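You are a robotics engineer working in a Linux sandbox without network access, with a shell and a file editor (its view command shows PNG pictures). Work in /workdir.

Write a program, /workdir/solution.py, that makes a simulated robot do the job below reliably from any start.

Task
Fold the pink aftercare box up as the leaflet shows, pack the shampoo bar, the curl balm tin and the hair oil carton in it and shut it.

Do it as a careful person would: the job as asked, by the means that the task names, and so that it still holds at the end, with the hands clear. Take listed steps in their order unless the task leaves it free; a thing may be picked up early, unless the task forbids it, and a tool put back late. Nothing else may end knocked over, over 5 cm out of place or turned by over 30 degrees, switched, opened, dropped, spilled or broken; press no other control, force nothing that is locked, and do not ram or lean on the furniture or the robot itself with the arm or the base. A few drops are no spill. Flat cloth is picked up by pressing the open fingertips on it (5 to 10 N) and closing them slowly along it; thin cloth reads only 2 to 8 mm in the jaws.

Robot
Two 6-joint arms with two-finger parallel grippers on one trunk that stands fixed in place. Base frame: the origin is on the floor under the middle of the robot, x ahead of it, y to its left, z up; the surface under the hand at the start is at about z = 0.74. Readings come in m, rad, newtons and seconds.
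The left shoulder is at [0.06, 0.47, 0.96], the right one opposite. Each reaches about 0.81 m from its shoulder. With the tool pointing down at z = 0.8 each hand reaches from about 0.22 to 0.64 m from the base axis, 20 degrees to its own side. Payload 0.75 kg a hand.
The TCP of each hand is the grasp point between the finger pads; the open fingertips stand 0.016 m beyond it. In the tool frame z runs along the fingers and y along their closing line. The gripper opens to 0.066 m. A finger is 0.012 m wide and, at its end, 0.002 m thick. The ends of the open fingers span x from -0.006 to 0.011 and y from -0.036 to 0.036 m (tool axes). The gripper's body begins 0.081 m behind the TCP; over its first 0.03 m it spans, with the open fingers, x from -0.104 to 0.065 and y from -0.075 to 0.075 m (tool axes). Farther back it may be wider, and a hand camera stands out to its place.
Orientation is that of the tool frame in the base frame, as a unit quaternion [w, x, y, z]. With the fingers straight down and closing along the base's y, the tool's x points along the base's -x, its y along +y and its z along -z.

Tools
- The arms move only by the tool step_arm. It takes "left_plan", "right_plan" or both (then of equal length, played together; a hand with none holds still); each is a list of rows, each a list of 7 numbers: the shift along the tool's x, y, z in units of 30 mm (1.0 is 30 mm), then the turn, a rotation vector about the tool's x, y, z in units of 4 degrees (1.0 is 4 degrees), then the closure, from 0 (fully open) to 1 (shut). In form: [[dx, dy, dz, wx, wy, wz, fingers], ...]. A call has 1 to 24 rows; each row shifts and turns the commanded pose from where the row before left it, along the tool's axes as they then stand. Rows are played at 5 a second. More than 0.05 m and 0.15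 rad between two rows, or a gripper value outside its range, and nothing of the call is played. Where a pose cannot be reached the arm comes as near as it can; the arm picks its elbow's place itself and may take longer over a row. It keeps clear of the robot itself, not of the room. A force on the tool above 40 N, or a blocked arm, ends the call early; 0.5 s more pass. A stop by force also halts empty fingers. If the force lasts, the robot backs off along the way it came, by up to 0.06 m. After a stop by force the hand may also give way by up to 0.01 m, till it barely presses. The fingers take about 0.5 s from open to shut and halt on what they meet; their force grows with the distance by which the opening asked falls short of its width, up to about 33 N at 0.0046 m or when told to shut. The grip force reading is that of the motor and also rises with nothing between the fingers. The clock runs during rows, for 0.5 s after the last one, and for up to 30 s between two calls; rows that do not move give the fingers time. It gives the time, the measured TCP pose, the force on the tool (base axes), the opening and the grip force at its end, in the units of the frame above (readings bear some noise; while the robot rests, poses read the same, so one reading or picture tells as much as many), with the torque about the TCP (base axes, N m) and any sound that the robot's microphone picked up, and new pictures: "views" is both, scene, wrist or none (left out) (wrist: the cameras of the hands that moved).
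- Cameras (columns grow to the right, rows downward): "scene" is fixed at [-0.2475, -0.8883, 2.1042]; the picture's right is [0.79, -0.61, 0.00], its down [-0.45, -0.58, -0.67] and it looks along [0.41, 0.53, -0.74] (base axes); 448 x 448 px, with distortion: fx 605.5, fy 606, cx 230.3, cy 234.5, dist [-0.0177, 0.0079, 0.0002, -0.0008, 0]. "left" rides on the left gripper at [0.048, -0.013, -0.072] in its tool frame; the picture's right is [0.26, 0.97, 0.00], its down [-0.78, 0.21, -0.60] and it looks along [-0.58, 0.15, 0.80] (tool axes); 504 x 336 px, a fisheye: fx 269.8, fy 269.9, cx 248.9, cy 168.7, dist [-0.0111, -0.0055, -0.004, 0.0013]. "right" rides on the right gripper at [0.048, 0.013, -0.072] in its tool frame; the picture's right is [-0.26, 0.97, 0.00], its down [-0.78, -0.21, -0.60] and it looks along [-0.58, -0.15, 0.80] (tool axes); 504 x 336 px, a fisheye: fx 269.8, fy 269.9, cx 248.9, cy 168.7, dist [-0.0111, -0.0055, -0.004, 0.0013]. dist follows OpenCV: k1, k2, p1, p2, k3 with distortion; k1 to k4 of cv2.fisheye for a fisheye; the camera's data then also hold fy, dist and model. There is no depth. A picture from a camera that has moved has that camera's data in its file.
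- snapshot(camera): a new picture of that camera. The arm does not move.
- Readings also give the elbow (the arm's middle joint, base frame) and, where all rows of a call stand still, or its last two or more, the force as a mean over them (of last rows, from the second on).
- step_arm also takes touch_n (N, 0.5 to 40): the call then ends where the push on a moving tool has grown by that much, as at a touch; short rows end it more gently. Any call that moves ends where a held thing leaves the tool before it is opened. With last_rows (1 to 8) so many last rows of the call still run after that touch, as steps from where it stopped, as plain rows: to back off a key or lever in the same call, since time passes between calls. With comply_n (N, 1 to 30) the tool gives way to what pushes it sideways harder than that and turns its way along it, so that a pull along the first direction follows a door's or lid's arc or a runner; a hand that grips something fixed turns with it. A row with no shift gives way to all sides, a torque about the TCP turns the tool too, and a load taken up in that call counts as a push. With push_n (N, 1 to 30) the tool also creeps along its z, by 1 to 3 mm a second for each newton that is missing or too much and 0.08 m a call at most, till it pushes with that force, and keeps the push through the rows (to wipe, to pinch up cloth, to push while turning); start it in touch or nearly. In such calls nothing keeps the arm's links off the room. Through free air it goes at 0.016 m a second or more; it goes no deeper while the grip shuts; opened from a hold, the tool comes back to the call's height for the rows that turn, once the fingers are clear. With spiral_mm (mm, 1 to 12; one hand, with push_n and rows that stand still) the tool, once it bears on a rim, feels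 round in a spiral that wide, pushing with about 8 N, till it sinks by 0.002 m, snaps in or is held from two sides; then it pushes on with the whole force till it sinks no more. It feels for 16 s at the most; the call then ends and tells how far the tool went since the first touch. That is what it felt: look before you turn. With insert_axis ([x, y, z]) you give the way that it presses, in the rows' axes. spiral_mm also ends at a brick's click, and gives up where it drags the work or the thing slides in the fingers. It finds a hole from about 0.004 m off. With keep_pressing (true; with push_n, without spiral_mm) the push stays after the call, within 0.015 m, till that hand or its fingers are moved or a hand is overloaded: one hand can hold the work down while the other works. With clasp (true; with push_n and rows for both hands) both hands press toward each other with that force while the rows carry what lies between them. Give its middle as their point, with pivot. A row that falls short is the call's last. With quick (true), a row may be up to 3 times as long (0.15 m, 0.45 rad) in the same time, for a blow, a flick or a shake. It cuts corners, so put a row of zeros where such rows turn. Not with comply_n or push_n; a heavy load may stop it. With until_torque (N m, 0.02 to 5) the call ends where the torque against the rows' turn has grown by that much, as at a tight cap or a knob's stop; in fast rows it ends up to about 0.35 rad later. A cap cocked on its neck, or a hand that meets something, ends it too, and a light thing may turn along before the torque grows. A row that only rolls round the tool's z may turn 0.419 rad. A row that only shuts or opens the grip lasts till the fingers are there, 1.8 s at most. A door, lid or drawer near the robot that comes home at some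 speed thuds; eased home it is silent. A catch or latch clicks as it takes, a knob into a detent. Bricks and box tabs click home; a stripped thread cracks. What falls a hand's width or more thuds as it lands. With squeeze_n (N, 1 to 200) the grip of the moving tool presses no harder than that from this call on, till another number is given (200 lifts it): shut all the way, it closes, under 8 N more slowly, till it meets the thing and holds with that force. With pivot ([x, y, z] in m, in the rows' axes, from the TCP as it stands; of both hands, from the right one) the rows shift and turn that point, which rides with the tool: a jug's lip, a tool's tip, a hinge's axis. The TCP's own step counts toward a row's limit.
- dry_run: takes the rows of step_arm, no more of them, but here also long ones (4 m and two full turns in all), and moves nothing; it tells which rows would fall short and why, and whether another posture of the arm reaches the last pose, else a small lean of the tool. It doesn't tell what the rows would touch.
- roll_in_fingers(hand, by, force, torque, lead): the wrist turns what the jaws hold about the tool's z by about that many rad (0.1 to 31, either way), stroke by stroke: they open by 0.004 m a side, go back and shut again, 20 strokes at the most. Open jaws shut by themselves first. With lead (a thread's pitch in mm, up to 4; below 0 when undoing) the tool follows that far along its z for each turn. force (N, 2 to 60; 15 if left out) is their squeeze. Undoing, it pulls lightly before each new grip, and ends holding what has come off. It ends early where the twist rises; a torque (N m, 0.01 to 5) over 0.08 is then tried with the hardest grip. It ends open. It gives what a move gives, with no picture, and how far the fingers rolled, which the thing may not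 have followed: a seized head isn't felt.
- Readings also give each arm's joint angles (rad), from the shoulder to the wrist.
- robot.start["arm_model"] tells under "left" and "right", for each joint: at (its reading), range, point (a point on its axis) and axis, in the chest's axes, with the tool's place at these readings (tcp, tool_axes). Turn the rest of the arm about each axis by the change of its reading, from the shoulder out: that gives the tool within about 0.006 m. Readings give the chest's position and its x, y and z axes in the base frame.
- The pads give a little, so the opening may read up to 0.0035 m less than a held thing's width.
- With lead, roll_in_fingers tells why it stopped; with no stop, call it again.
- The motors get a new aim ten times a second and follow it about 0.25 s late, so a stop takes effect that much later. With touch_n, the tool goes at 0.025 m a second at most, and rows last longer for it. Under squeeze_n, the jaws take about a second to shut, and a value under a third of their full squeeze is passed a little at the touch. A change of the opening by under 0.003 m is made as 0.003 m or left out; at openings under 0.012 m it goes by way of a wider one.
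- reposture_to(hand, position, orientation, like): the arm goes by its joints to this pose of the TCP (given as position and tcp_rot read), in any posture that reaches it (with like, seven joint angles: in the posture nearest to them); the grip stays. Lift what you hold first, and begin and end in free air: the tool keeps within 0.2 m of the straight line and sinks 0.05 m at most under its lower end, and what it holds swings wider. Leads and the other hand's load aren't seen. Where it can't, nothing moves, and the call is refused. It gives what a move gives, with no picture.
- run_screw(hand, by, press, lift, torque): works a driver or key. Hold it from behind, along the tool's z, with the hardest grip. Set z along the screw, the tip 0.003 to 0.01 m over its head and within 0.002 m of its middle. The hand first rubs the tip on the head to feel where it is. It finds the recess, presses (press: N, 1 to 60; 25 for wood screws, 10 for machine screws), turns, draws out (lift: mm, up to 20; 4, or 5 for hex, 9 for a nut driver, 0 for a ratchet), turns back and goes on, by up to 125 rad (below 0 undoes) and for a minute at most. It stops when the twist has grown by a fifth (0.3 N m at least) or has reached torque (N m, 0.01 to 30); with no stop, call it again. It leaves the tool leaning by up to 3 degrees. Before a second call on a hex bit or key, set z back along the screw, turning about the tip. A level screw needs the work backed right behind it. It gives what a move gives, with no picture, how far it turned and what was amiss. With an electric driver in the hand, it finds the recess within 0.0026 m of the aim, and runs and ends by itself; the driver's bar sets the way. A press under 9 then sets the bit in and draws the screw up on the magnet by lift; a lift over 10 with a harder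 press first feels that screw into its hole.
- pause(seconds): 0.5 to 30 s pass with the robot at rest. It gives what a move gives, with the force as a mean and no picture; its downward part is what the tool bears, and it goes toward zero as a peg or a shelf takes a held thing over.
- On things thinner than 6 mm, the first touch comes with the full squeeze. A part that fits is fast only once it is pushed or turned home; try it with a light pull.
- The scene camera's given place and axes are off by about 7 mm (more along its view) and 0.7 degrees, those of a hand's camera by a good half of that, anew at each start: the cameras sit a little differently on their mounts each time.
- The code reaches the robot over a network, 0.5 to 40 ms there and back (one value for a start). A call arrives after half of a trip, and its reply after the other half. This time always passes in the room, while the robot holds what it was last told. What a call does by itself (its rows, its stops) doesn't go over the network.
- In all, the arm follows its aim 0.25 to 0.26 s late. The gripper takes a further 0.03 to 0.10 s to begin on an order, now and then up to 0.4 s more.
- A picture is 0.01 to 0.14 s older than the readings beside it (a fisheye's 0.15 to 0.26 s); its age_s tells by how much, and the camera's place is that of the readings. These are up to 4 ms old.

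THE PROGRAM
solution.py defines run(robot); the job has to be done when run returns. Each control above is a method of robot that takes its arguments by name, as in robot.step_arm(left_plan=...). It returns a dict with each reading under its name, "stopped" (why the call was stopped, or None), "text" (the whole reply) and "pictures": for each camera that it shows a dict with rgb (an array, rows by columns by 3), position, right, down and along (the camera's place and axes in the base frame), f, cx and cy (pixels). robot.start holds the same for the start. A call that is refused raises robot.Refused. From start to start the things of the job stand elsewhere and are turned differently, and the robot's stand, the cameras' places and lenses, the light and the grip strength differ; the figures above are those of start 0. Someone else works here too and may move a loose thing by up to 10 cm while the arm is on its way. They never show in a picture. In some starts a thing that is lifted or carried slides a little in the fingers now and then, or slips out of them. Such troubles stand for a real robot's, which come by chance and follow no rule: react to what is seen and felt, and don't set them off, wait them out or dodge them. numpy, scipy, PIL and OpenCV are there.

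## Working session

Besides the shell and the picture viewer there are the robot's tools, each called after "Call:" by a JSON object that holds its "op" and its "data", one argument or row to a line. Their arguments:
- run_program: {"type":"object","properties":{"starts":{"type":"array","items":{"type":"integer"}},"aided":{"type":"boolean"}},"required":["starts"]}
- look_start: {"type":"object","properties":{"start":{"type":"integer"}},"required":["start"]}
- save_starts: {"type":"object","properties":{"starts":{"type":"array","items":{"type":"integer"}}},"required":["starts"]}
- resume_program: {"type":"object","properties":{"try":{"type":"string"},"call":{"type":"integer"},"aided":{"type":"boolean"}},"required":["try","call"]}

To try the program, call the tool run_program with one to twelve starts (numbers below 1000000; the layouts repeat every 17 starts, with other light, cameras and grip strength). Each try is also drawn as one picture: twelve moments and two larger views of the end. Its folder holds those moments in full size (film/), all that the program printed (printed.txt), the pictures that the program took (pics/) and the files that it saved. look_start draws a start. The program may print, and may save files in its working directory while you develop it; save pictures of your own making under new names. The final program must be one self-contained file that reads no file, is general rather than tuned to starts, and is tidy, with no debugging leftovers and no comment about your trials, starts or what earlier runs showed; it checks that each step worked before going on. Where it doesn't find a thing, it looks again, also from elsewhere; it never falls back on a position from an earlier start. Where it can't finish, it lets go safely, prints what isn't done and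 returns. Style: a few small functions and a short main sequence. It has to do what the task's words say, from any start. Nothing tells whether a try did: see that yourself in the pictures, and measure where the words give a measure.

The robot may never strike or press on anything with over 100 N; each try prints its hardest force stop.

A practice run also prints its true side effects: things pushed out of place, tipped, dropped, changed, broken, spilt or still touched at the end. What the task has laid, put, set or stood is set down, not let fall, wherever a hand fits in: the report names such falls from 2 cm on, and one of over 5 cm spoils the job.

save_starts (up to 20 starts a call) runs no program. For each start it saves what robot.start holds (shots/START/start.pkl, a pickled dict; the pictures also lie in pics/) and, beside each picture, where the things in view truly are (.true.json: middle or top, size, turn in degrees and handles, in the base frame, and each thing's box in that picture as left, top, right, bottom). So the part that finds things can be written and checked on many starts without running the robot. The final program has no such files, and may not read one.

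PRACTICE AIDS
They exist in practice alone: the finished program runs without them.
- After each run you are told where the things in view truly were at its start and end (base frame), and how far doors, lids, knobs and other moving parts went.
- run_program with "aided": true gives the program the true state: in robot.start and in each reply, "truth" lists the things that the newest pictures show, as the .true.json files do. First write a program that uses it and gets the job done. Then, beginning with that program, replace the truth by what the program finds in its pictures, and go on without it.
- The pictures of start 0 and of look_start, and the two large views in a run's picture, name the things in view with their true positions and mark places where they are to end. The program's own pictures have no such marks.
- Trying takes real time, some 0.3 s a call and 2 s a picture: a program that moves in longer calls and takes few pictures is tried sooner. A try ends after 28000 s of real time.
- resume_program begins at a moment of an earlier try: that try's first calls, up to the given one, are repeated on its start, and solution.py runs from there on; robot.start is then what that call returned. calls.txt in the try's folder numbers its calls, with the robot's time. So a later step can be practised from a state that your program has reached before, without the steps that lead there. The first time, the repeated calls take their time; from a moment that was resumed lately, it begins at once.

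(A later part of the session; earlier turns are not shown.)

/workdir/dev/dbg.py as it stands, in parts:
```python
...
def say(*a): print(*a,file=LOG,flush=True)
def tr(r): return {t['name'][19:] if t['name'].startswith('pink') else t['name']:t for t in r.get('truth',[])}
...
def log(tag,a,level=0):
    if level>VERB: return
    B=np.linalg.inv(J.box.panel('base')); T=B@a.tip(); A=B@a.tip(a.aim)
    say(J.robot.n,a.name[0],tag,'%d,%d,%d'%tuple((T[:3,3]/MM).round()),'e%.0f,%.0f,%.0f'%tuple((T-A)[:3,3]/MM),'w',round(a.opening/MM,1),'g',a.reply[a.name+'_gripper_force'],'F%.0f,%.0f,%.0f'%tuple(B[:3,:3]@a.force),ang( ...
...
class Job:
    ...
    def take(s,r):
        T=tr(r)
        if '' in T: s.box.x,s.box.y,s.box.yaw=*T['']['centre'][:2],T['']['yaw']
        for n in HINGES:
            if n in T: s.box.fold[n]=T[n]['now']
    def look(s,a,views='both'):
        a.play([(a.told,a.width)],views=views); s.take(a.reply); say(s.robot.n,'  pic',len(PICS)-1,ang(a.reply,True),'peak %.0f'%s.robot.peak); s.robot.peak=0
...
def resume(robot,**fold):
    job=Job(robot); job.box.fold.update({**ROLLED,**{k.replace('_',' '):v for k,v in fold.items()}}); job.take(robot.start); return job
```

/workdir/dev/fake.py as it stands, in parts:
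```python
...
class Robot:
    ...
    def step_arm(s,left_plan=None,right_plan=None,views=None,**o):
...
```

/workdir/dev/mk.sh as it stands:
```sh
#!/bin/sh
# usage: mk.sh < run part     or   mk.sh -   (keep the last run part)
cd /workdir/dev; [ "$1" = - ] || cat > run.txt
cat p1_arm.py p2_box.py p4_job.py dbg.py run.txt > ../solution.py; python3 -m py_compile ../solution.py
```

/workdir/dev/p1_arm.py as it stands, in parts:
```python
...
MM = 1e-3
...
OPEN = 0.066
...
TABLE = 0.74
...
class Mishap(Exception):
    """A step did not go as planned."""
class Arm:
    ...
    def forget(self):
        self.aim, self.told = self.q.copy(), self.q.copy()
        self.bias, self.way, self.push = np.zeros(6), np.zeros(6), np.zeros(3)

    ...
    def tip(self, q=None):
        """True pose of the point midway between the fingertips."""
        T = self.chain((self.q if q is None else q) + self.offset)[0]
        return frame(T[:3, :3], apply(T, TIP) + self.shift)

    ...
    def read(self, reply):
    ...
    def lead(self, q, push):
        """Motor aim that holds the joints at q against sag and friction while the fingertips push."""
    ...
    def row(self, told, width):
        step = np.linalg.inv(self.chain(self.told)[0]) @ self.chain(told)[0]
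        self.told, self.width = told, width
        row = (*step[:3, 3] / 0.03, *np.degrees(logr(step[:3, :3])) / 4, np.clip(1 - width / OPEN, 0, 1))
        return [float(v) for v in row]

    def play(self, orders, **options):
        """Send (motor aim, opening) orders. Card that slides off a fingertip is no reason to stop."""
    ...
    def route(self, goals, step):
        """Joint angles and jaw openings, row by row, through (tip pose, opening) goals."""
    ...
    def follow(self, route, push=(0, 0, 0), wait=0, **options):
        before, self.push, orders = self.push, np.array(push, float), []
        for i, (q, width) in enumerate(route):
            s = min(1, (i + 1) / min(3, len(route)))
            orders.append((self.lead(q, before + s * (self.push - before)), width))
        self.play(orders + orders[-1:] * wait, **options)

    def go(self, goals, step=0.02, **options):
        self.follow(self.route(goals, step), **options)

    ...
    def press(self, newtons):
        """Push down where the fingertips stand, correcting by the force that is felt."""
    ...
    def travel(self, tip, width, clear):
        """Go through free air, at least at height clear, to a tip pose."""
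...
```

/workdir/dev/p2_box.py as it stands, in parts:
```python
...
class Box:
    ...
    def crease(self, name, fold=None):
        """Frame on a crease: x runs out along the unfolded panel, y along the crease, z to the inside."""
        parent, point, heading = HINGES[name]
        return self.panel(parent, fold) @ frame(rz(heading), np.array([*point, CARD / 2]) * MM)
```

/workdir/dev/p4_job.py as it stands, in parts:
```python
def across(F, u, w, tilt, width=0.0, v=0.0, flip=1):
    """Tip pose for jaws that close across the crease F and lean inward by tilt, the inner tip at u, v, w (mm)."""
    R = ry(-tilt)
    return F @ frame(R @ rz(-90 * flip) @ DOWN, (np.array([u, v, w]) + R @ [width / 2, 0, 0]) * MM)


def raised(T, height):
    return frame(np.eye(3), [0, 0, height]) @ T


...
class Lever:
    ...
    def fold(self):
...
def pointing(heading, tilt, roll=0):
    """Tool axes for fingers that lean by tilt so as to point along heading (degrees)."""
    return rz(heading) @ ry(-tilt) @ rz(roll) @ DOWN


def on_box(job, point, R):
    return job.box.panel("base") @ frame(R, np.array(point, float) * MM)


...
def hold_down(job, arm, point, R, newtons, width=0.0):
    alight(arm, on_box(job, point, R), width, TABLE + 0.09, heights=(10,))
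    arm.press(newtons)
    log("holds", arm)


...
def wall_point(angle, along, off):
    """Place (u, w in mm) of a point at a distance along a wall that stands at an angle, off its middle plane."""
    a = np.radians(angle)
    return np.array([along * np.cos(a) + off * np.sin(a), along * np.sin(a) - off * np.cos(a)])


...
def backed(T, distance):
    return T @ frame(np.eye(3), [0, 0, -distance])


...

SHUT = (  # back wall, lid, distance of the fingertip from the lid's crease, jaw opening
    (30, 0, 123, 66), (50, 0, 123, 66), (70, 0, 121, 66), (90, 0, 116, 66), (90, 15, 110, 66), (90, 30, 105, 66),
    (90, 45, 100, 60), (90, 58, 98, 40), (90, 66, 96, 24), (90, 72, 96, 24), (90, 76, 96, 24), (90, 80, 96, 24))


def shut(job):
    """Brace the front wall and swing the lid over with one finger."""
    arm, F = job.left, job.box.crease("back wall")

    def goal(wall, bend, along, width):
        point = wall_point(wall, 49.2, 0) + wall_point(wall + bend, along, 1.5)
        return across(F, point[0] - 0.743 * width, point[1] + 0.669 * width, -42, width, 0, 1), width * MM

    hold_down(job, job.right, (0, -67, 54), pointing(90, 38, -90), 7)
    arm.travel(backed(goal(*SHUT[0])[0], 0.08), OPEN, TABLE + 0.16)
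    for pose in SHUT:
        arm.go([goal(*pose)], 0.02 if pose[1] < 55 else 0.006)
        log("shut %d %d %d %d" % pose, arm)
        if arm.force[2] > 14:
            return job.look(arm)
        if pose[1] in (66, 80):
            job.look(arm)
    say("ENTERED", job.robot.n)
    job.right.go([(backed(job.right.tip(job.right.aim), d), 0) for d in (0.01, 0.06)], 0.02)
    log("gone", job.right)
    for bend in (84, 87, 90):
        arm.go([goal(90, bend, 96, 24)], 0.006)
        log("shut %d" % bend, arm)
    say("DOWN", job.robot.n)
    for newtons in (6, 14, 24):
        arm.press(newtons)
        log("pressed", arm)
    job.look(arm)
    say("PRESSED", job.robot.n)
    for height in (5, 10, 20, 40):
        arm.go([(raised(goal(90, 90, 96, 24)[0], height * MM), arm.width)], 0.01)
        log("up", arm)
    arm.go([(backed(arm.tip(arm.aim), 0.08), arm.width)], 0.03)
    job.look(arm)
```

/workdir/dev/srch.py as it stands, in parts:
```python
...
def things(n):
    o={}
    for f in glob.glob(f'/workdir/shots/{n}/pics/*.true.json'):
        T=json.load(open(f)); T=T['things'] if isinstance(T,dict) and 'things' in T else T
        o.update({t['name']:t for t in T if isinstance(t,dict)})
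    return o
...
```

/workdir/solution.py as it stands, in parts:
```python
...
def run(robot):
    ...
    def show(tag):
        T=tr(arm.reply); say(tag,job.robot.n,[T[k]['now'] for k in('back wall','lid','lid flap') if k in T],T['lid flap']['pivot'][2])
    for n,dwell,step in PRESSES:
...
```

Call:
{"op": "resume_program", "data": {
  "try": "054_start7",
  "call": 708,
  "aided": true
}}

```text
start 7: the program crashed; ended at 1126 s after 29 calls; force stops 1, the hardest at 46 N; side effects: care lid is still touched; picture: runs/056_start7/film.png
truly, at the start (base frame, m): pink aftercare box middle [0.379, 0.065, 0.741], turned 5.0 degrees; shampoo bar middle [0.49, -0.268, 0.754], turned 107.0 degrees; pink aftercare box inside top [0.379, 0.067, 0.743], turned 5.0 degrees; curl balm tin middle [0.414, -0.286, 0.754], turned 95.0 degrees; hair oil carton middle [0.343, -0.302, 0.754], turned 100.0 degrees; pink aftercare box left side middle [0.273, 0.056, 0.741], turned to -0.0 degrees (shut 90.0, open 0.0); pink aftercare box back wall middle [0.37, 0.166, 0.741], turned to -0.0 degrees (shut 90.0, open 0.0); pink aftercare box left back ear middle [0.265, 0.156, 0.741], turned to 0.0 degrees (shut 90.0, open 0.0); pink aftercare box front wall middle [0.388, -0.036, 0.741], turned to -0.0 degrees (shut 90.0, open 0.0); pink aftercare box right side middle [0.485, 0.075, 0.741], turned to -0.0 degrees (shut 90.0, open 0.0); pink aftercare box left front ear middle [0.283, -0.046, 0.741], turned to -0.0 degrees (shut 90.0, open 0.0); pink aftercare box wall top middle [0.391, -0.064, 0.741], turned to -0.0 degrees (shut 90.0, open 0.0); pink aftercare box right back ear middle [0.476, 0.175, 0.741], turned to 0.0 degrees (shut 90.0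, open 0.0); goods tray middle [0.417, -0.285, 0.745], turned 103.0 degrees; pink aftercare box inner wall middle [0.393, -0.091, 0.741], turned to 0.0 degrees (shut 90.0, open 0.0); pink aftercare box right front ear middle [0.494, -0.028, 0.741], turned to -0.0 degrees (shut 90.0, open 0.0)
truly, at the end (base frame, m): pink aftercare box middle [0.378, 0.043, 0.741], turned 0.0 degrees; shampoo bar middle [0.49, -0.268, 0.754], turned 107.0 degrees; curl balm tin middle [0.414, -0.286, 0.754], turned 95.0 degrees; hair oil carton middle [0.343, -0.302, 0.754], turned 100.0 degrees; pink aftercare box lid middle [0.378, 0.055, 0.81], turned to 77.9 degrees (shut 90.0, open 0.0); pink aftercare box lid flap middle [0.378, -0.021, 0.811], turned to 86.4 degrees (shut 90.0, open 0.0); pink aftercare box wall top middle [0.377, -0.03, 0.79], turned to 93.3 degrees (shut 90.0, open 0.0); pink aftercare box front wall middle [0.377, -0.033, 0.766], turned to 89.4 degrees (shut 90.0, open 0.0); pink aftercare box right lid wing middle [0.455, 0.046, 0.793], turned to 91.3 degrees (shut 90.0, open 0.0); pink aftercare box inner wall middle [0.377, -0.026, 0.766], turned to 85.8 degrees (shut 90.0, open 0.0); pink aftercare box left lid wing middle [0.301, 0.047, 0.793], turned to 89.1 degrees (shut 90.0, open 0.0); pink aftercare box left front ear middle [0.325, -0.03, 0.766], turned to 89.6 degrees (shut 90.0, open 0.0); pink aftercare box right side middle [0.46, 0.043, 0.766], turned to 89.7 degrees (shut 90.0, open 0.0); pink aftercare box left side middle [0.296, 0.044, 0.766], turned to 89.7 degrees (shut 90.0, open 0.0); pink aftercare box back wall middle [0.379, 0.122, 0.766], turned to 85.8 degrees (shut 90.0, open 0.0); goods tray middle [0.417, -0.285, 0.745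], turned 103.0 degrees
truly, parts that move: pink aftercare box left side turns from 90 (shut) to 0 (open) degrees: -0 at the start, -0 to 89.7 on the way, 89.7 at the end; pink aftercare box back wall turns from 90 (shut) to 0 (open) degrees: -0 at the start, -0 to 90.4 on the way, 85.8 at the end; pink aftercare box left back ear turns from 90 (shut) to 0 (open) degrees: 0 at the start, 0 to 90.1 on the way, 89.3 at the end; pink aftercare box front wall turns from 90 (shut) to 0 (open) degrees: -0 at the start, -0 to 89.6 on the way, 89.4 at the end; pink aftercare box right side turns from 90 (shut) to 0 (open) degrees: -0 at the start, -0 to 89.7 on the way, 89.7 at the end; pink aftercare box left front ear turns from 90 (shut) to 0 (open) degrees: -0 at the start, -0 to 89.6 on the way, 89.6 at the end; pink aftercare box wall top turns from 90 (shut) to 0 (open) degrees: -0 at the start, -0 to 93.3 on the way, 93.3 at the end; pink aftercare box right back ear turns from 90 (shut) to 0 (open) degrees: 0 at the start, 0 to 0 on the way, 0 at the end
Traceback (most recent call last):
  File "solution.py", line 784, in run
    if n: arm.press(n)
          ~~~~~~~~~^^^
  File "solution.py", line 203, in press
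    self.follow([(self.aim, self.width)], push, wait=3)
    ~~~~~~~~~~~^^^^^^^^^^^^^^^^^^^^^^^^^^^^^^^^^^^^^^^^
  File "solution.py", line 187, in follow
    self.play(orders + orders[-1:] * wait, **options)
    ~~~~~~~~~^^^^^^^^^^^^^^^^^^^^^^^^^^^^^^^^^^^^^^^^
  File "solution.py", line 163, in play
    raise Mishap(stop)
<run_path>.Mishap: stopped in row 3 (left hand): the force on the tool passed its limit at 46 N (the readings are from after the stop); the commanded pose is now the measured one
```

```bash
cd /workdir/dev; ./lg
```

```text
press (6, 12, 0.002) 714 [90.3, 92.4, 87.9] 0.784
   free 717 [86.7, 84.6, 91.8] 0.812
press (6, 0, 0.002) 720 [87.6, 95.0, 86.6] 0.784
   free 723 [87.3, 90.6, 88.7] 0.796
press (20, 0, 0.02) 726 [87.6, 95.1, 86.7] 0.784
   free 728 [85.6, 76.1, 86.6] 0.835
press (6, 0, 0.02) 733 [85.8, 77.7, 86.5] 0.831
   free 735 [85.1, 73.4, 86.2] 0.843
737 STOP stopped in row 3 (left hand): the force on the tool passed its limit at 46 N (the readings are from after the stop); the commanded pose is now the measured one
737 KEY stops so far 1, the hardest at 46 N
```

```bash
cd /workdir/dev
python3 - <<'E'
s=open('p1_arm.py').read()
s+='''

def together(*moves):
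    """Move both hands at once; each move is an arm and its (tip pose, opening) goals, one to a row."""
    plans = {arm.name + "_plan": [arm.row(arm.lead(q, arm.push), width) for q, width in arm.route(goals, 1)]
             for arm, goals in moves}
    reply = moves[0][0].robot.step_arm(**plans)
    for arm, _ in moves:
        arm.read(reply)
        if reply["stopped"]:
            arm.forget()
    if reply["stopped"]:
        raise Mishap(reply["stopped"])
'''
open('p1_arm.py','w').write(s)
s=open('p4_job.py').read()
a=s.index('SHUT = (')
s=s[:a]+'''SHUT = (  # back wall, lid, distance of the fingertip from the lid's crease, jaw opening
    (30, 0, 123, 66), (50, 0, 123, 66), (70, 0, 121, 66), (90, 0, 116, 66), (90, 15, 110, 66), (90, 30, 105, 66),
    (90, 44, 100, 58), (90, 53, 98, 40))


def shut(job):
    """Brace the front wall and swing the lid over with one finger."""
    arm, F = job.left, job.box.crease("back wall")

    def goal(wall, bend, along, width):
        point = wall_point(wall, 49.2, 0) + wall_point(wall + bend, along, 1.5)
        return across(F, point[0] - 0.743 * width, point[1] + 0.669 * width, -42, width, 0, 1), width * MM

    def tuck(bend, angle, off=1.5):
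        u, w = wall_point(90, 49.2, 0) + wall_point(90 + bend, 142.9, 0) + wall_point(90 + bend + angle, 28, off)
        return on_box(job, (0, u + 76.5 - 3.9, w + 1.5 - 3.1), pointing(90, 38, -90)), 0

    hold_down(job, job.right, (0, -73, 54), pointing(90, 38, -90), 7)
    arm.travel(backed(goal(*SHUT[0])[0], 0.08), OPEN, TABLE + 0.16)
    arm.go([goal(*pose) for pose in SHUT], 0.02)
    log("shut", arm)
    job.right.go([(on_box(job, p, pointing(90, 38, -90)), 0) for p in ((0, -82, 64), (0, -96, 100), (0, -88, 128))], 0.02)
    job.right.go([tuck(52, 72, 10), tuck(52, 72), tuck(52, 88), tuck(52, 104)], 0.008)
    log("pushed", job.right)
    job.look(arm)
    for part in (np.arange(54, 67, 2), np.arange(68, 77, 2)):
        together((arm, [goal(90, b + 2, 98, 40 - (b - 53) * 0.7) for b in part]), (job.right, [tuck(b, 104) for b in part]))
        log("both", arm); log("both", job.right)
    arm.go([goal(90, 82, 98, 24)], 0.006)
    job.look(arm)
    if arm.force[2] > 12:
        return
    say("ENTERED", job.robot.n)
    job.right.go([(backed(job.right.tip(job.right.aim), d), 0) for d in (0.01, 0.06)], 0.02)
    log("gone", job.right)
    def show(tag):
        arm.play([(arm.told,arm.width)],views='scene'); job.take(arm.reply)
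        T=tr(arm.reply); say(tag,job.robot.n,[T[k]['now'] for k in('back wall','lid','lid flap') if k in T],T['lid flap']['pivot'][2])
    for n, step in ((8, .002), (8, .002), (8, .02)):
        arm.go([goal(90, 90, 98, 24)], 0.006)
        arm.press(n)
        show("pressed")
        arm.follow([(arm.aim,arm.width)],wait=1)
        arm.go([(raised(goal(90,90,98,24)[0],.04),arm.width)],step)
        show("free %s" % step)
        F = job.box.crease("back wall")
        if job.box.fold["lid"] < 80: break
    job.look(arm)
'''
open('p4_job.py','w').write(s)
E
./mk.sh <<'E'
N0=666
def run(robot):
    job=resume(robot,lid_flap=72,right_back_ear=92,left_back_ear=92,back_wall=36,lid=2,right_lid_wing=92,left_lid_wing=90)
    shut(job)
E
sed -i "s/T\['lid flap'\]\['pivot'\]\[2\])/T.get('lid flap',{}).get('pivot'))/" p4_job.py; ./mk.sh -; python3 fake.py 7 '((.376,.070,0),{})' | tail
```

```text
call 678 {'hands': (26, 'f-', 'f+')}
call 679 {'hands': (26, 'f-', 'f+')}
call 680 {'hands': (9, 'f-', 'f+')}
call 681 {'hands': (26, 'f-', 'f+')}
call 682 {'hands': (33, 'f-', 'f+')}
call 683 {'hands': (33, 'f-', 'f+')}
ok 691 calls 42 s
```

```bash
cd /workdir/dev; python3 - <<'E'
s=open('p4_job.py').read()
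s=s.replace("on_box(job, (0, u + 76.5","on_box(job, (-28, u + 76.5").replace("(0, -73, 54), pointing(90, 38","(-28, -73, 54), pointing(90, 38").replace("((0, -82, 64), (0, -96, 100), (0, -88, 128))","((-28, -82, 64), (-28, -96, 100), (-28, -88, 128))")
open('p4_job.py','w').write(s)
E
./mk.sh -; python3 fake.py 7 '((.376,.070,0),{})' | tail
```

```text
call 678 {'hands': (28, 'f-', 'f+')}
call 679 {'hands': (28, 'f-', 'f+')}
call 680 {'hands': (19, 'f-', 'f+')}
call 681 {'hands': (31, 'f-', 'f+')}
ok 691 calls 42 s
```

Call:
{"op": "resume_program", "data": {
  "try": "053_start7",
  "call": 666,
  "aided": true
}}

```text
start 7: the program ran to its end; ended at 1050 s after 17 calls; force stops 0; side effects: care roll is still touched; care lid is still touched; care flap is still touched; picture: runs/057_start7/film.png
truly, at the start (base frame, m): pink aftercare box middle [0.379, 0.065, 0.741], turned 5.0 degrees; shampoo bar middle [0.49, -0.268, 0.754], turned 107.0 degrees; pink aftercare box inside top [0.379, 0.067, 0.743], turned 5.0 degrees; curl balm tin middle [0.414, -0.286, 0.754], turned 95.0 degrees; hair oil carton middle [0.343, -0.302, 0.754], turned 100.0 degrees; pink aftercare box left side middle [0.273, 0.056, 0.741], turned to -0.0 degrees (shut 90.0, open 0.0); pink aftercare box back wall middle [0.37, 0.166, 0.741], turned to -0.0 degrees (shut 90.0, open 0.0); pink aftercare box left back ear middle [0.265, 0.156, 0.741], turned to 0.0 degrees (shut 90.0, open 0.0); pink aftercare box front wall middle [0.388, -0.036, 0.741], turned to -0.0 degrees (shut 90.0, open 0.0); pink aftercare box right side middle [0.485, 0.075, 0.741], turned to -0.0 degrees (shut 90.0, open 0.0); pink aftercare box left front ear middle [0.283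, -0.046, 0.741], turned to -0.0 degrees (shut 90.0, open 0.0); pink aftercare box wall top middle [0.391, -0.064, 0.741], turned to -0.0 degrees (shut 90.0, open 0.0); pink aftercare box right back ear middle [0.476, 0.175, 0.741], turned to 0.0 degrees (shut 90.0, open 0.0); goods tray middle [0.417, -0.285, 0.745], turned 103.0 degrees; pink aftercare box inner wall middle [0.393, -0.091, 0.741], turned to 0.0 degrees (shut 90.0, open 0.0); pink aftercare box right front ear middle [0.494, -0.028, 0.741], turned to -0.0 degrees (shut 90.0, open 0.0)
truly, at the end (base frame, m): pink aftercare box middle [0.384, 0.069, 0.741], turned -3.0 degrees; shampoo bar middle [0.49, -0.268, 0.754], turned 107.0 degrees; curl balm tin middle [0.414, -0.286, 0.754], turned 95.0 degrees; hair oil carton middle [0.343, -0.302, 0.754], turned 100.0 degrees; pink aftercare box wall top middle [0.38, -0.004, 0.791], turned to 76.3 degrees (shut 90.0, open 0.0); pink aftercare box lid flap middle [0.38, 0.002, 0.813], turned to 88.5 degrees (shut 90.0, open 0.0); pink aftercare box lid middle [0.384, 0.077, 0.811], turned to 72.3 degrees (shut 90.0, open 0.0); pink aftercare box front wall middle [0.38, -0.007, 0.766], turned to 89.6 degrees (shut 90.0, open 0.0); pink aftercare box inner wall middle [0.38, 0.0, 0.768], turned to 102.7 degrees (shut 90.0, open 0.0); pink aftercare box left front ear middle [0.327, -0.001, 0.766], turned to 89.6 degrees (shut 90.0, open 0.0); pink aftercare box right lid wing middle [0.46, 0.064, 0.795], turned to 92.0 degrees (shut 90.0, open 0.0); pink aftercare box left lid wing middle [0.307, 0.072, 0.795], turned to 89.5 degrees (shut 90.0, open 0.0); pink aftercare box right side middle [0.466, 0.065, 0.766], turned to 88.8 degrees (shut 90.0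, open 0.0); pink aftercare box left side middle [0.302, 0.074, 0.766], turned to 89.2 degrees (shut 90.0, open 0.0); pink aftercare box back wall middle [0.388, 0.145, 0.766], turned to 90.7 degrees (shut 90.0, open 0.0); pink aftercare box left back ear middle [0.333, 0.144, 0.766], turned to 93.5 degrees (shut 90.0, open 0.0)
truly, parts that move: pink aftercare box left side turns from 90 (shut) to 0 (open) degrees: -0 at the start, -0 to 89.2 on the way, 89.2 at the end; pink aftercare box back wall turns from 90 (shut) to 0 (open) degrees: -0 at the start, -0 to 90.7 on the way, 90.7 at the end; pink aftercare box left back ear turns from 90 (shut) to 0 (open) degrees: 0 at the start, 0 to 93.5 on the way, 93.5 at the end; pink aftercare box front wall turns from 90 (shut) to 0 (open) degrees: -0 at the start, -0 to 90.2 on the way, 89.6 at the end; pink aftercare box right side turns from 90 (shut) to 0 (open) degrees: -0 at the start, -0 to 88.8 on the way, 88.8 at the end; pink aftercare box left front ear turns from 90 (shut) to 0 (open) degrees: -0 at the start, -0 to 89.6 on the way, 89.6 at the end; pink aftercare box wall top turns from 90 (shut) to 0 (open) degrees: -0 at the start, -0 to 78.3 on the way, 76.3 at the end; pink aftercare box right back ear turns from 90 (shut) to 0 (open) degrees: 0 at the start, 0 to 0 on the way, 0 at the end
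```

```bash
cd /workdir/dev; ./lg
```

```text
673 r holds -29,-74,53 e-1,-1,-1 w 0.0 g 22.7 F-0,2,9 (376 70 1 y0 t0) rsi:89 lsi:89 rfe:90 lbe:93 fw:90 wt:76 iw:103 li:1 rlw:92 llw:90 lf:72
676 l shut 1,-15,126 e1,0,2 w 39.9 g 0.1 F1,-1,3 (376 70 0 y0 t0) bw:91 li:52
678 r pushed -26,-55,110 e2,-2,-1 w 0.0 g 22.6 F-4,-5,2 (376 69 0 y0 t0) lf:101
679   pic 0 (376 69 0 y0 t0) rsi:89 lsi:89 rfe:90 fw:90 wt:76 iw:103 bw:90 li:52 rlw:92 llw:90 lf:102 peak 9
680 l both 1,-24,100 e1,-0,1 w 30.7 g 0.0 F-3,4,3 (377 71 0 y-1 t0) li:67 lf:91
680 r both -26,-67,78 e2,-3,0 w 0.0 g 22.9 F1,0,3 (377 71 0 y-1 t0)
681 l both 4,-28,90 e4,-1,10 w 23.2 g 0.0 F-6,9,14 (380 72 0 y-2 t0) li:72 lf:88
681 r both -23,-73,53 e5,-5,-1 w 0.0 g 22.2 F-1,-2,4 (380 72 0 y-2 t0)
683   pic 1 (384 69 0 y-3 t0) rsi:89 lsi:89 rfe:90 fw:90 wt:76 iw:103 bw:91 li:72 rlw:92 llw:90 lf:88 peak 24
```

```bash
cd /workdir/dev; python3 - <<'E'
s=open('p4_job.py').read()
s=s.replace("tuck(52, 88), tuck(52, 104)], 0.008)","tuck(52, 88)], 0.008)\n    job.right.go([tuck(52, 108)], 0.006, push=2.5 * F[:3, 0])").replace("[tuck(b, 104) for b in part]","[tuck(b, 108 + (b - 52) * 0.35) for b in part]")
s=s.replace("for part in (np.arange(54, 67, 2), np.arange(68, 77, 2)):","for part in (np.arange(54, 63, 2), np.arange(64, 71, 2), np.arange(72, 77, 2)):")
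open('p4_job.py','w').write(s)
E
./mk.sh -; python3 fake.py 7 '((.376,.070,0),{})' | tail
```

```text
call 678 {'hands': (34, 'f-', 'f+')}
call 679 {'hands': (27, 'f-', 'f+')}
call 680 {'hands': (27, 'f-', 'f+')}
call 681 {'hands': (18, 'f-', 'f+')}
call 682 {'hands': (26, 'f-', 'f+')}
call 683 {'hands': (29, 'f-', 'f+')}
call 684 {'hands': (30, 'f-', 'f+')}
call 685 {'hands': (30, 'f-', 'f+')}
call 686 {'hands': (32, 'f-', 'f+')}
ok 693 calls 43 s
```

Call:
{"op": "resume_program", "data": {
  "try": "053_start7",
  "call": 666,
  "aided": true
}}

```text
start 7: the program ran to its end; ended at 1079 s after 39 calls; force stops 0; side effects: none; picture: runs/058_start7/film.png
truly, at the start (base frame, m): pink aftercare box middle [0.379, 0.065, 0.741], turned 5.0 degrees; shampoo bar middle [0.49, -0.268, 0.754], turned 107.0 degrees; pink aftercare box inside top [0.379, 0.067, 0.743], turned 5.0 degrees; curl balm tin middle [0.414, -0.286, 0.754], turned 95.0 degrees; hair oil carton middle [0.343, -0.302, 0.754], turned 100.0 degrees; pink aftercare box left side middle [0.273, 0.056, 0.741], turned to -0.0 degrees (shut 90.0, open 0.0); pink aftercare box back wall middle [0.37, 0.166, 0.741], turned to -0.0 degrees (shut 90.0, open 0.0); pink aftercare box left back ear middle [0.265, 0.156, 0.741], turned to 0.0 degrees (shut 90.0, open 0.0); pink aftercare box front wall middle [0.388, -0.036, 0.741], turned to -0.0 degrees (shut 90.0, open 0.0); pink aftercare box right side middle [0.485, 0.075, 0.741], turned to -0.0 degrees (shut 90.0, open 0.0); pink aftercare box left front ear middle [0.283, -0.046, 0.741], turned to -0.0 degrees (shut 90.0, open 0.0); pink aftercare box wall top middle [0.391, -0.064, 0.741], turned to -0.0 degrees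 (shut 90.0, open 0.0); pink aftercare box right back ear middle [0.476, 0.175, 0.741], turned to 0.0 degrees (shut 90.0, open 0.0); goods tray middle [0.417, -0.285, 0.745], turned 103.0 degrees; pink aftercare box inner wall middle [0.393, -0.091, 0.741], turned to 0.0 degrees (shut 90.0, open 0.0); pink aftercare box right front ear middle [0.494, -0.028, 0.741], turned to -0.0 degrees (shut 90.0, open 0.0)
truly, at the end (base frame, m): shampoo bar middle [0.49, -0.268, 0.754], turned 107.0 degrees; pink aftercare box inside top [0.376, 0.08, 0.743], turned -5.0 degrees; curl balm tin middle [0.414, -0.286, 0.754], turned 95.0 degrees; hair oil carton middle [0.343, -0.302, 0.754], turned 100.0 degrees; pink aftercare box lid middle [0.376, 0.085, 0.787], turned to 95.0 degrees (shut 90.0, open 0.0); pink aftercare box wall top middle [0.369, 0.005, 0.791], turned to 75.7 degrees (shut 90.0, open 0.0); pink aftercare box inner wall middle [0.37, 0.009, 0.768], turned to 103.2 degrees (shut 90.0, open 0.0); pink aftercare box lid flap middle [0.37, 0.013, 0.764], turned to 84.7 degrees (shut 90.0, open 0.0); pink aftercare box front wall middle [0.369, 0.002, 0.766], turned to 89.6 degrees (shut 90.0, open 0.0); pink aftercare box left front ear middle [0.317, 0.01, 0.766], turned to 89.6 degrees (shut 90.0, open 0.0); pink aftercare box right side middle [0.457, 0.071, 0.766], turned to 89.7 degrees (shut 90.0, open 0.0); pink aftercare box left lid wing middle [0.299, 0.09, 0.768], turned to 89.4 degrees (shut 90.0, open 0.0); pink aftercare box left side middle [0.294, 0.085, 0.766], turned to 89.7 degrees (shut 90.0, open 0.0); pink aftercare box back wall middle [0.382, 0.156, 0.766], turned to 87.6 degrees (shut 90.0, open 0.0); goods tray middle [0.417, -0.285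, 0.745], turned 103.0 degrees; box leaflet middle [0.681, 0.088, 0.873], turned -79.0 degrees
truly, parts that move: pink aftercare box left side turns from 90 (shut) to 0 (open) degrees: -0 at the start, -0 to 89.7 on the way, 89.7 at the end; pink aftercare box back wall turns from 90 (shut) to 0 (open) degrees: -0 at the start, -0 to 90.6 on the way, 87.6 at the end; pink aftercare box left back ear turns from 90 (shut) to 0 (open) degrees: 0 at the start, 0 to 0 on the way, 0 at the end; pink aftercare box front wall turns from 90 (shut) to 0 (open) degrees: -0 at the start, -0 to 89.6 on the way, 89.6 at the end; pink aftercare box right side turns from 90 (shut) to 0 (open) degrees: -0 at the start, -0 to 89.7 on the way, 89.7 at the end; pink aftercare box left front ear turns from 90 (shut) to 0 (open) degrees: -0 at the start, -0 to 89.6 on the way, 89.6 at the end; pink aftercare box wall top turns from 90 (shut) to 0 (open) degrees: -0 at the start, -0 to 75.7 on the way, 75.7 at the end; pink aftercare box right back ear turns from 90 (shut) to 0 (open) degrees: 0 at the start, 0 to 0 on the way, 0 at the end
```

```bash
cd /workdir/dev; ./lg
```

```text
673 r holds -29,-74,53 e-1,-1,-1 w 0.0 g 22.7 F-0,2,8 (376 70 1 y0 t0) rsi:89 lsi:89 rfe:90 lfe:90 fw:90 wt:76 iw:103 li:1 rlw:92 llw:90 lf:72
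676 l shut 1,-15,126 e1,1,2 w 39.9 g 0.1 F1,0,2 (376 70 0 y0 t0) li:51
679 r pushed -29,-50,110 e-1,1,0 w 0.0 g 22.3 F-3,-6,2 (374 68 0 y0 t0) lf:110
680   pic 0 (374 69 0 y0 t0) rsi:89 lsi:89 rfe:90 fw:90 wt:76 iw:103 bw:90 li:52 rlw:92 llw:90 lf:110 peak 9
681 l both 5,-21,108 e3,2,2 w 34.2 g 0.4 F-2,4,2 (377 72 0 y-3 t0) li:63 lf:106
681 r both -31,-55,88 e-3,3,1 w 0.0 g 22.8 F0,-0,2 (377 72 0 y-3 t0)
682 l both 5,-25,93 e3,0,2 w 28.1 g 0.1 F-3,3,2 (378 75 0 y-4 t0) li:72 lf:102
682 r both -32,-58,69 e-4,3,1 w 0.0 g 23.2 F1,-0,2 (378 75 0 y-4 t0)
683 l both 6,-28,85 e4,-1,4 w 25.1 g 0.0 F1,2,2 (378 76 0 y-5 t0) li:77 lf:98
683 r both -32,-59,56 e-4,2,2 w 0.0 g 22.9 F0,1,3 (378 76 0 y-5 t0)
685   pic 1 (378 76 0 y-5 t0) rsi:89 lsi:89 rfe:90 fw:90 wt:76 iw:103 bw:90 li:82 rlw:92 llw:90 lf:95 peak 5
ENTERED 685
686 r gone -21,-108,98 e1,-1,-4 w 0.0 g 22.7 F4,5,-4 (378 76 0 y-5 t0)
pressed 689 [90.1, 92.5, 87.7] [0.371, 0.012, 0.784]
free 0.002 692 [87.5, 93.4, 86.4] [0.371, 0.014, 0.788]
pressed 695 [87.7, 95.0, 84.8] [0.37, 0.014, 0.784]
free 0.002 698 [87.6, 95.0, 84.7] [0.37, 0.014, 0.784]
pressed 701 [87.6, 95.1, 84.7] [0.37, 0.015, 0.784]
free 0.02 704 [87.6, 95.0, 84.7] [0.37, 0.014, 0.784]
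705   pic 8 (376 78 1 y-5 t0) rsi:90 lsi:90 rfe:90 lfe:90 fw:90 wt:76 iw:103 li:95 rlw:92 llw:89 lf:85 peak 10
```

```bash
cd /workdir/dev
cp p4_job.py bak/p4_058.py
python3 - <<'E'
exec(open('srch.py').read())
for n in range(17):
    T=things(n); b=T['pink aftercare box']; o='%2d box %.3f %.3f %3d |'%(n,*b['centre'][:2],b['yaw'])
    for k in('shampoo bar','curl balm tin','hair oil carton','goods tray','box leaflet'):
        if k in T:
            t=T[k]; d=np.array(t['centre'][:2])-[.06,-.47]
            o+=' %s %.2f %.2f'%(k.split()[-1],*t['centre'][:2])
            if k in('shampoo bar','hair oil carton','curl balm tin'): o+=' r%.2f'%np.linalg.norm(d)
            if 'tin' not in k: o+=' a%d'%((t['yaw']-(np.degrees(np.arctan2(d[1],d[0])) if k[0] in 'sh' else 0)+90)%180-90)
            o+=' |'
    print(o)
print(T['shampoo bar'],T['goods tray'],T['curl balm tin'],T['hair oil carton'])
E
```

```text
 0 box 0.457 0.053  24 | bar 0.40 -0.26 r0.40 a44 | tin 0.47 -0.28 r0.45 | carton 0.54 -0.30 r0.51 a50 | tray 0.47 -0.28 a73 |
 1 box 0.371 0.029  13 | bar 0.29 -0.33 r0.27 a85 | tin 0.36 -0.30 r0.34 | carton 0.43 -0.28 r0.42 a81 |
 2 box 0.447 0.147 -11 | bar 0.53 -0.17 r0.55 a65 | tin 0.45 -0.18 r0.48 | carton 0.37 -0.19 r0.42 a48 | tray 0.45 -0.18 a-86 |
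 3 box 0.437 -0.007  -6 | bar 0.50 -0.28 r0.47 a-78 | tin 0.43 -0.33 r0.40 | carton 0.36 -0.36 r0.32 a-82 | tray 0.43 -0.32 a-60 |
 4 box 0.422 0.079  31 | bar 0.41 -0.23 r0.42 a-21 | tin 0.42 -0.31 r0.40 | carton 0.43 -0.38 r0.39 a-7 | tray 0.42 -0.30 a9 |
 5 box 0.388 0.106  -8 | bar 0.38 -0.15 r0.45 a-11 | tin 0.42 -0.22 r0.44 | carton 0.46 -0.29 r0.44 a1 | tray 0.42 -0.22 a29 |
 6 box 0.470 0.101 -11 | bar 0.53 -0.24 r0.53 a48 | tin 0.46 -0.21 r0.47 | carton 0.39 -0.19 r0.43 a27 | tray 0.46 -0.21 a71 |
 7 box 0.379 0.065   5 | bar 0.49 -0.27 r0.48 a81 | tin 0.41 -0.29 r0.40 | carton 0.34 -0.30 r0.33 a69 | tray 0.42 -0.28 a-77 |
 8 box 0.477 0.137  24 | bar 0.51 -0.22 r0.52 a57 | tin 0.43 -0.21 r0.46 | carton 0.36 -0.20 r0.41 a37 | tray 0.44 -0.21 a82 |
 9 box 0.495 0.214  -8 | bar 0.45 -0.11 r0.53 a66 | tin 0.52 -0.09 r0.60 | carton 0.59 -0.07 r0.67 a65 | tray 0.52 -0.09 a-74 |
10 box 0.441 0.227  -9 | bar 0.44 -0.06 r0.56 a60 | tin 0.37 -0.08 r0.50 | carton 0.30 -0.09 r0.44 a43 | tray 0.37 -0.07 a-76 |
11 box 0.423 0.181  24 | bar 0.48 -0.13 r0.54 a69 | tin 0.40 -0.15 r0.47 | carton 0.33 -0.17 r0.40 a53 | tray 0.41 -0.15 a-76 |
12 box 0.430 0.190  -2 | bar 0.33 -0.16 r0.41 a33 | tin 0.41 -0.17 r0.46 | carton 0.48 -0.19 r0.51 a42 | tray 0.41 -0.17 a79 |
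13 box 0.388 0.112 -11 | bar 0.49 -0.23 r0.49 a87 | tin 0.41 -0.26 r0.41 | carton 0.35 -0.28 r0.34 a77 | tray 0.42 -0.25 a-67 |
14 box 0.381 0.161  21 | bar 0.42 -0.14 r0.49 a-59 | tin 0.40 -0.21 r0.42 | carton 0.37 -0.28 r0.36 a-55 | tray 0.40 -0.21 a-21 |
15 box 0.446 0.118  -6 | bar 0.41 -0.13 r0.48 a-57 | tin 0.38 -0.21 r0.42 | carton 0.36 -0.28 r0.36 a-53 | tray 0.38 -0.20 a-17 |
16 box 0.406 0.212  -2 | bar 0.45 -0.13 r0.52 a51 | tin 0.37 -0.12 r0.47 | carton 0.30 -0.12 r0.42 a30 |Traceback (most recent call last):
  File "<stdin>", line 12, in <module>
KeyError: 'goods tray'
```

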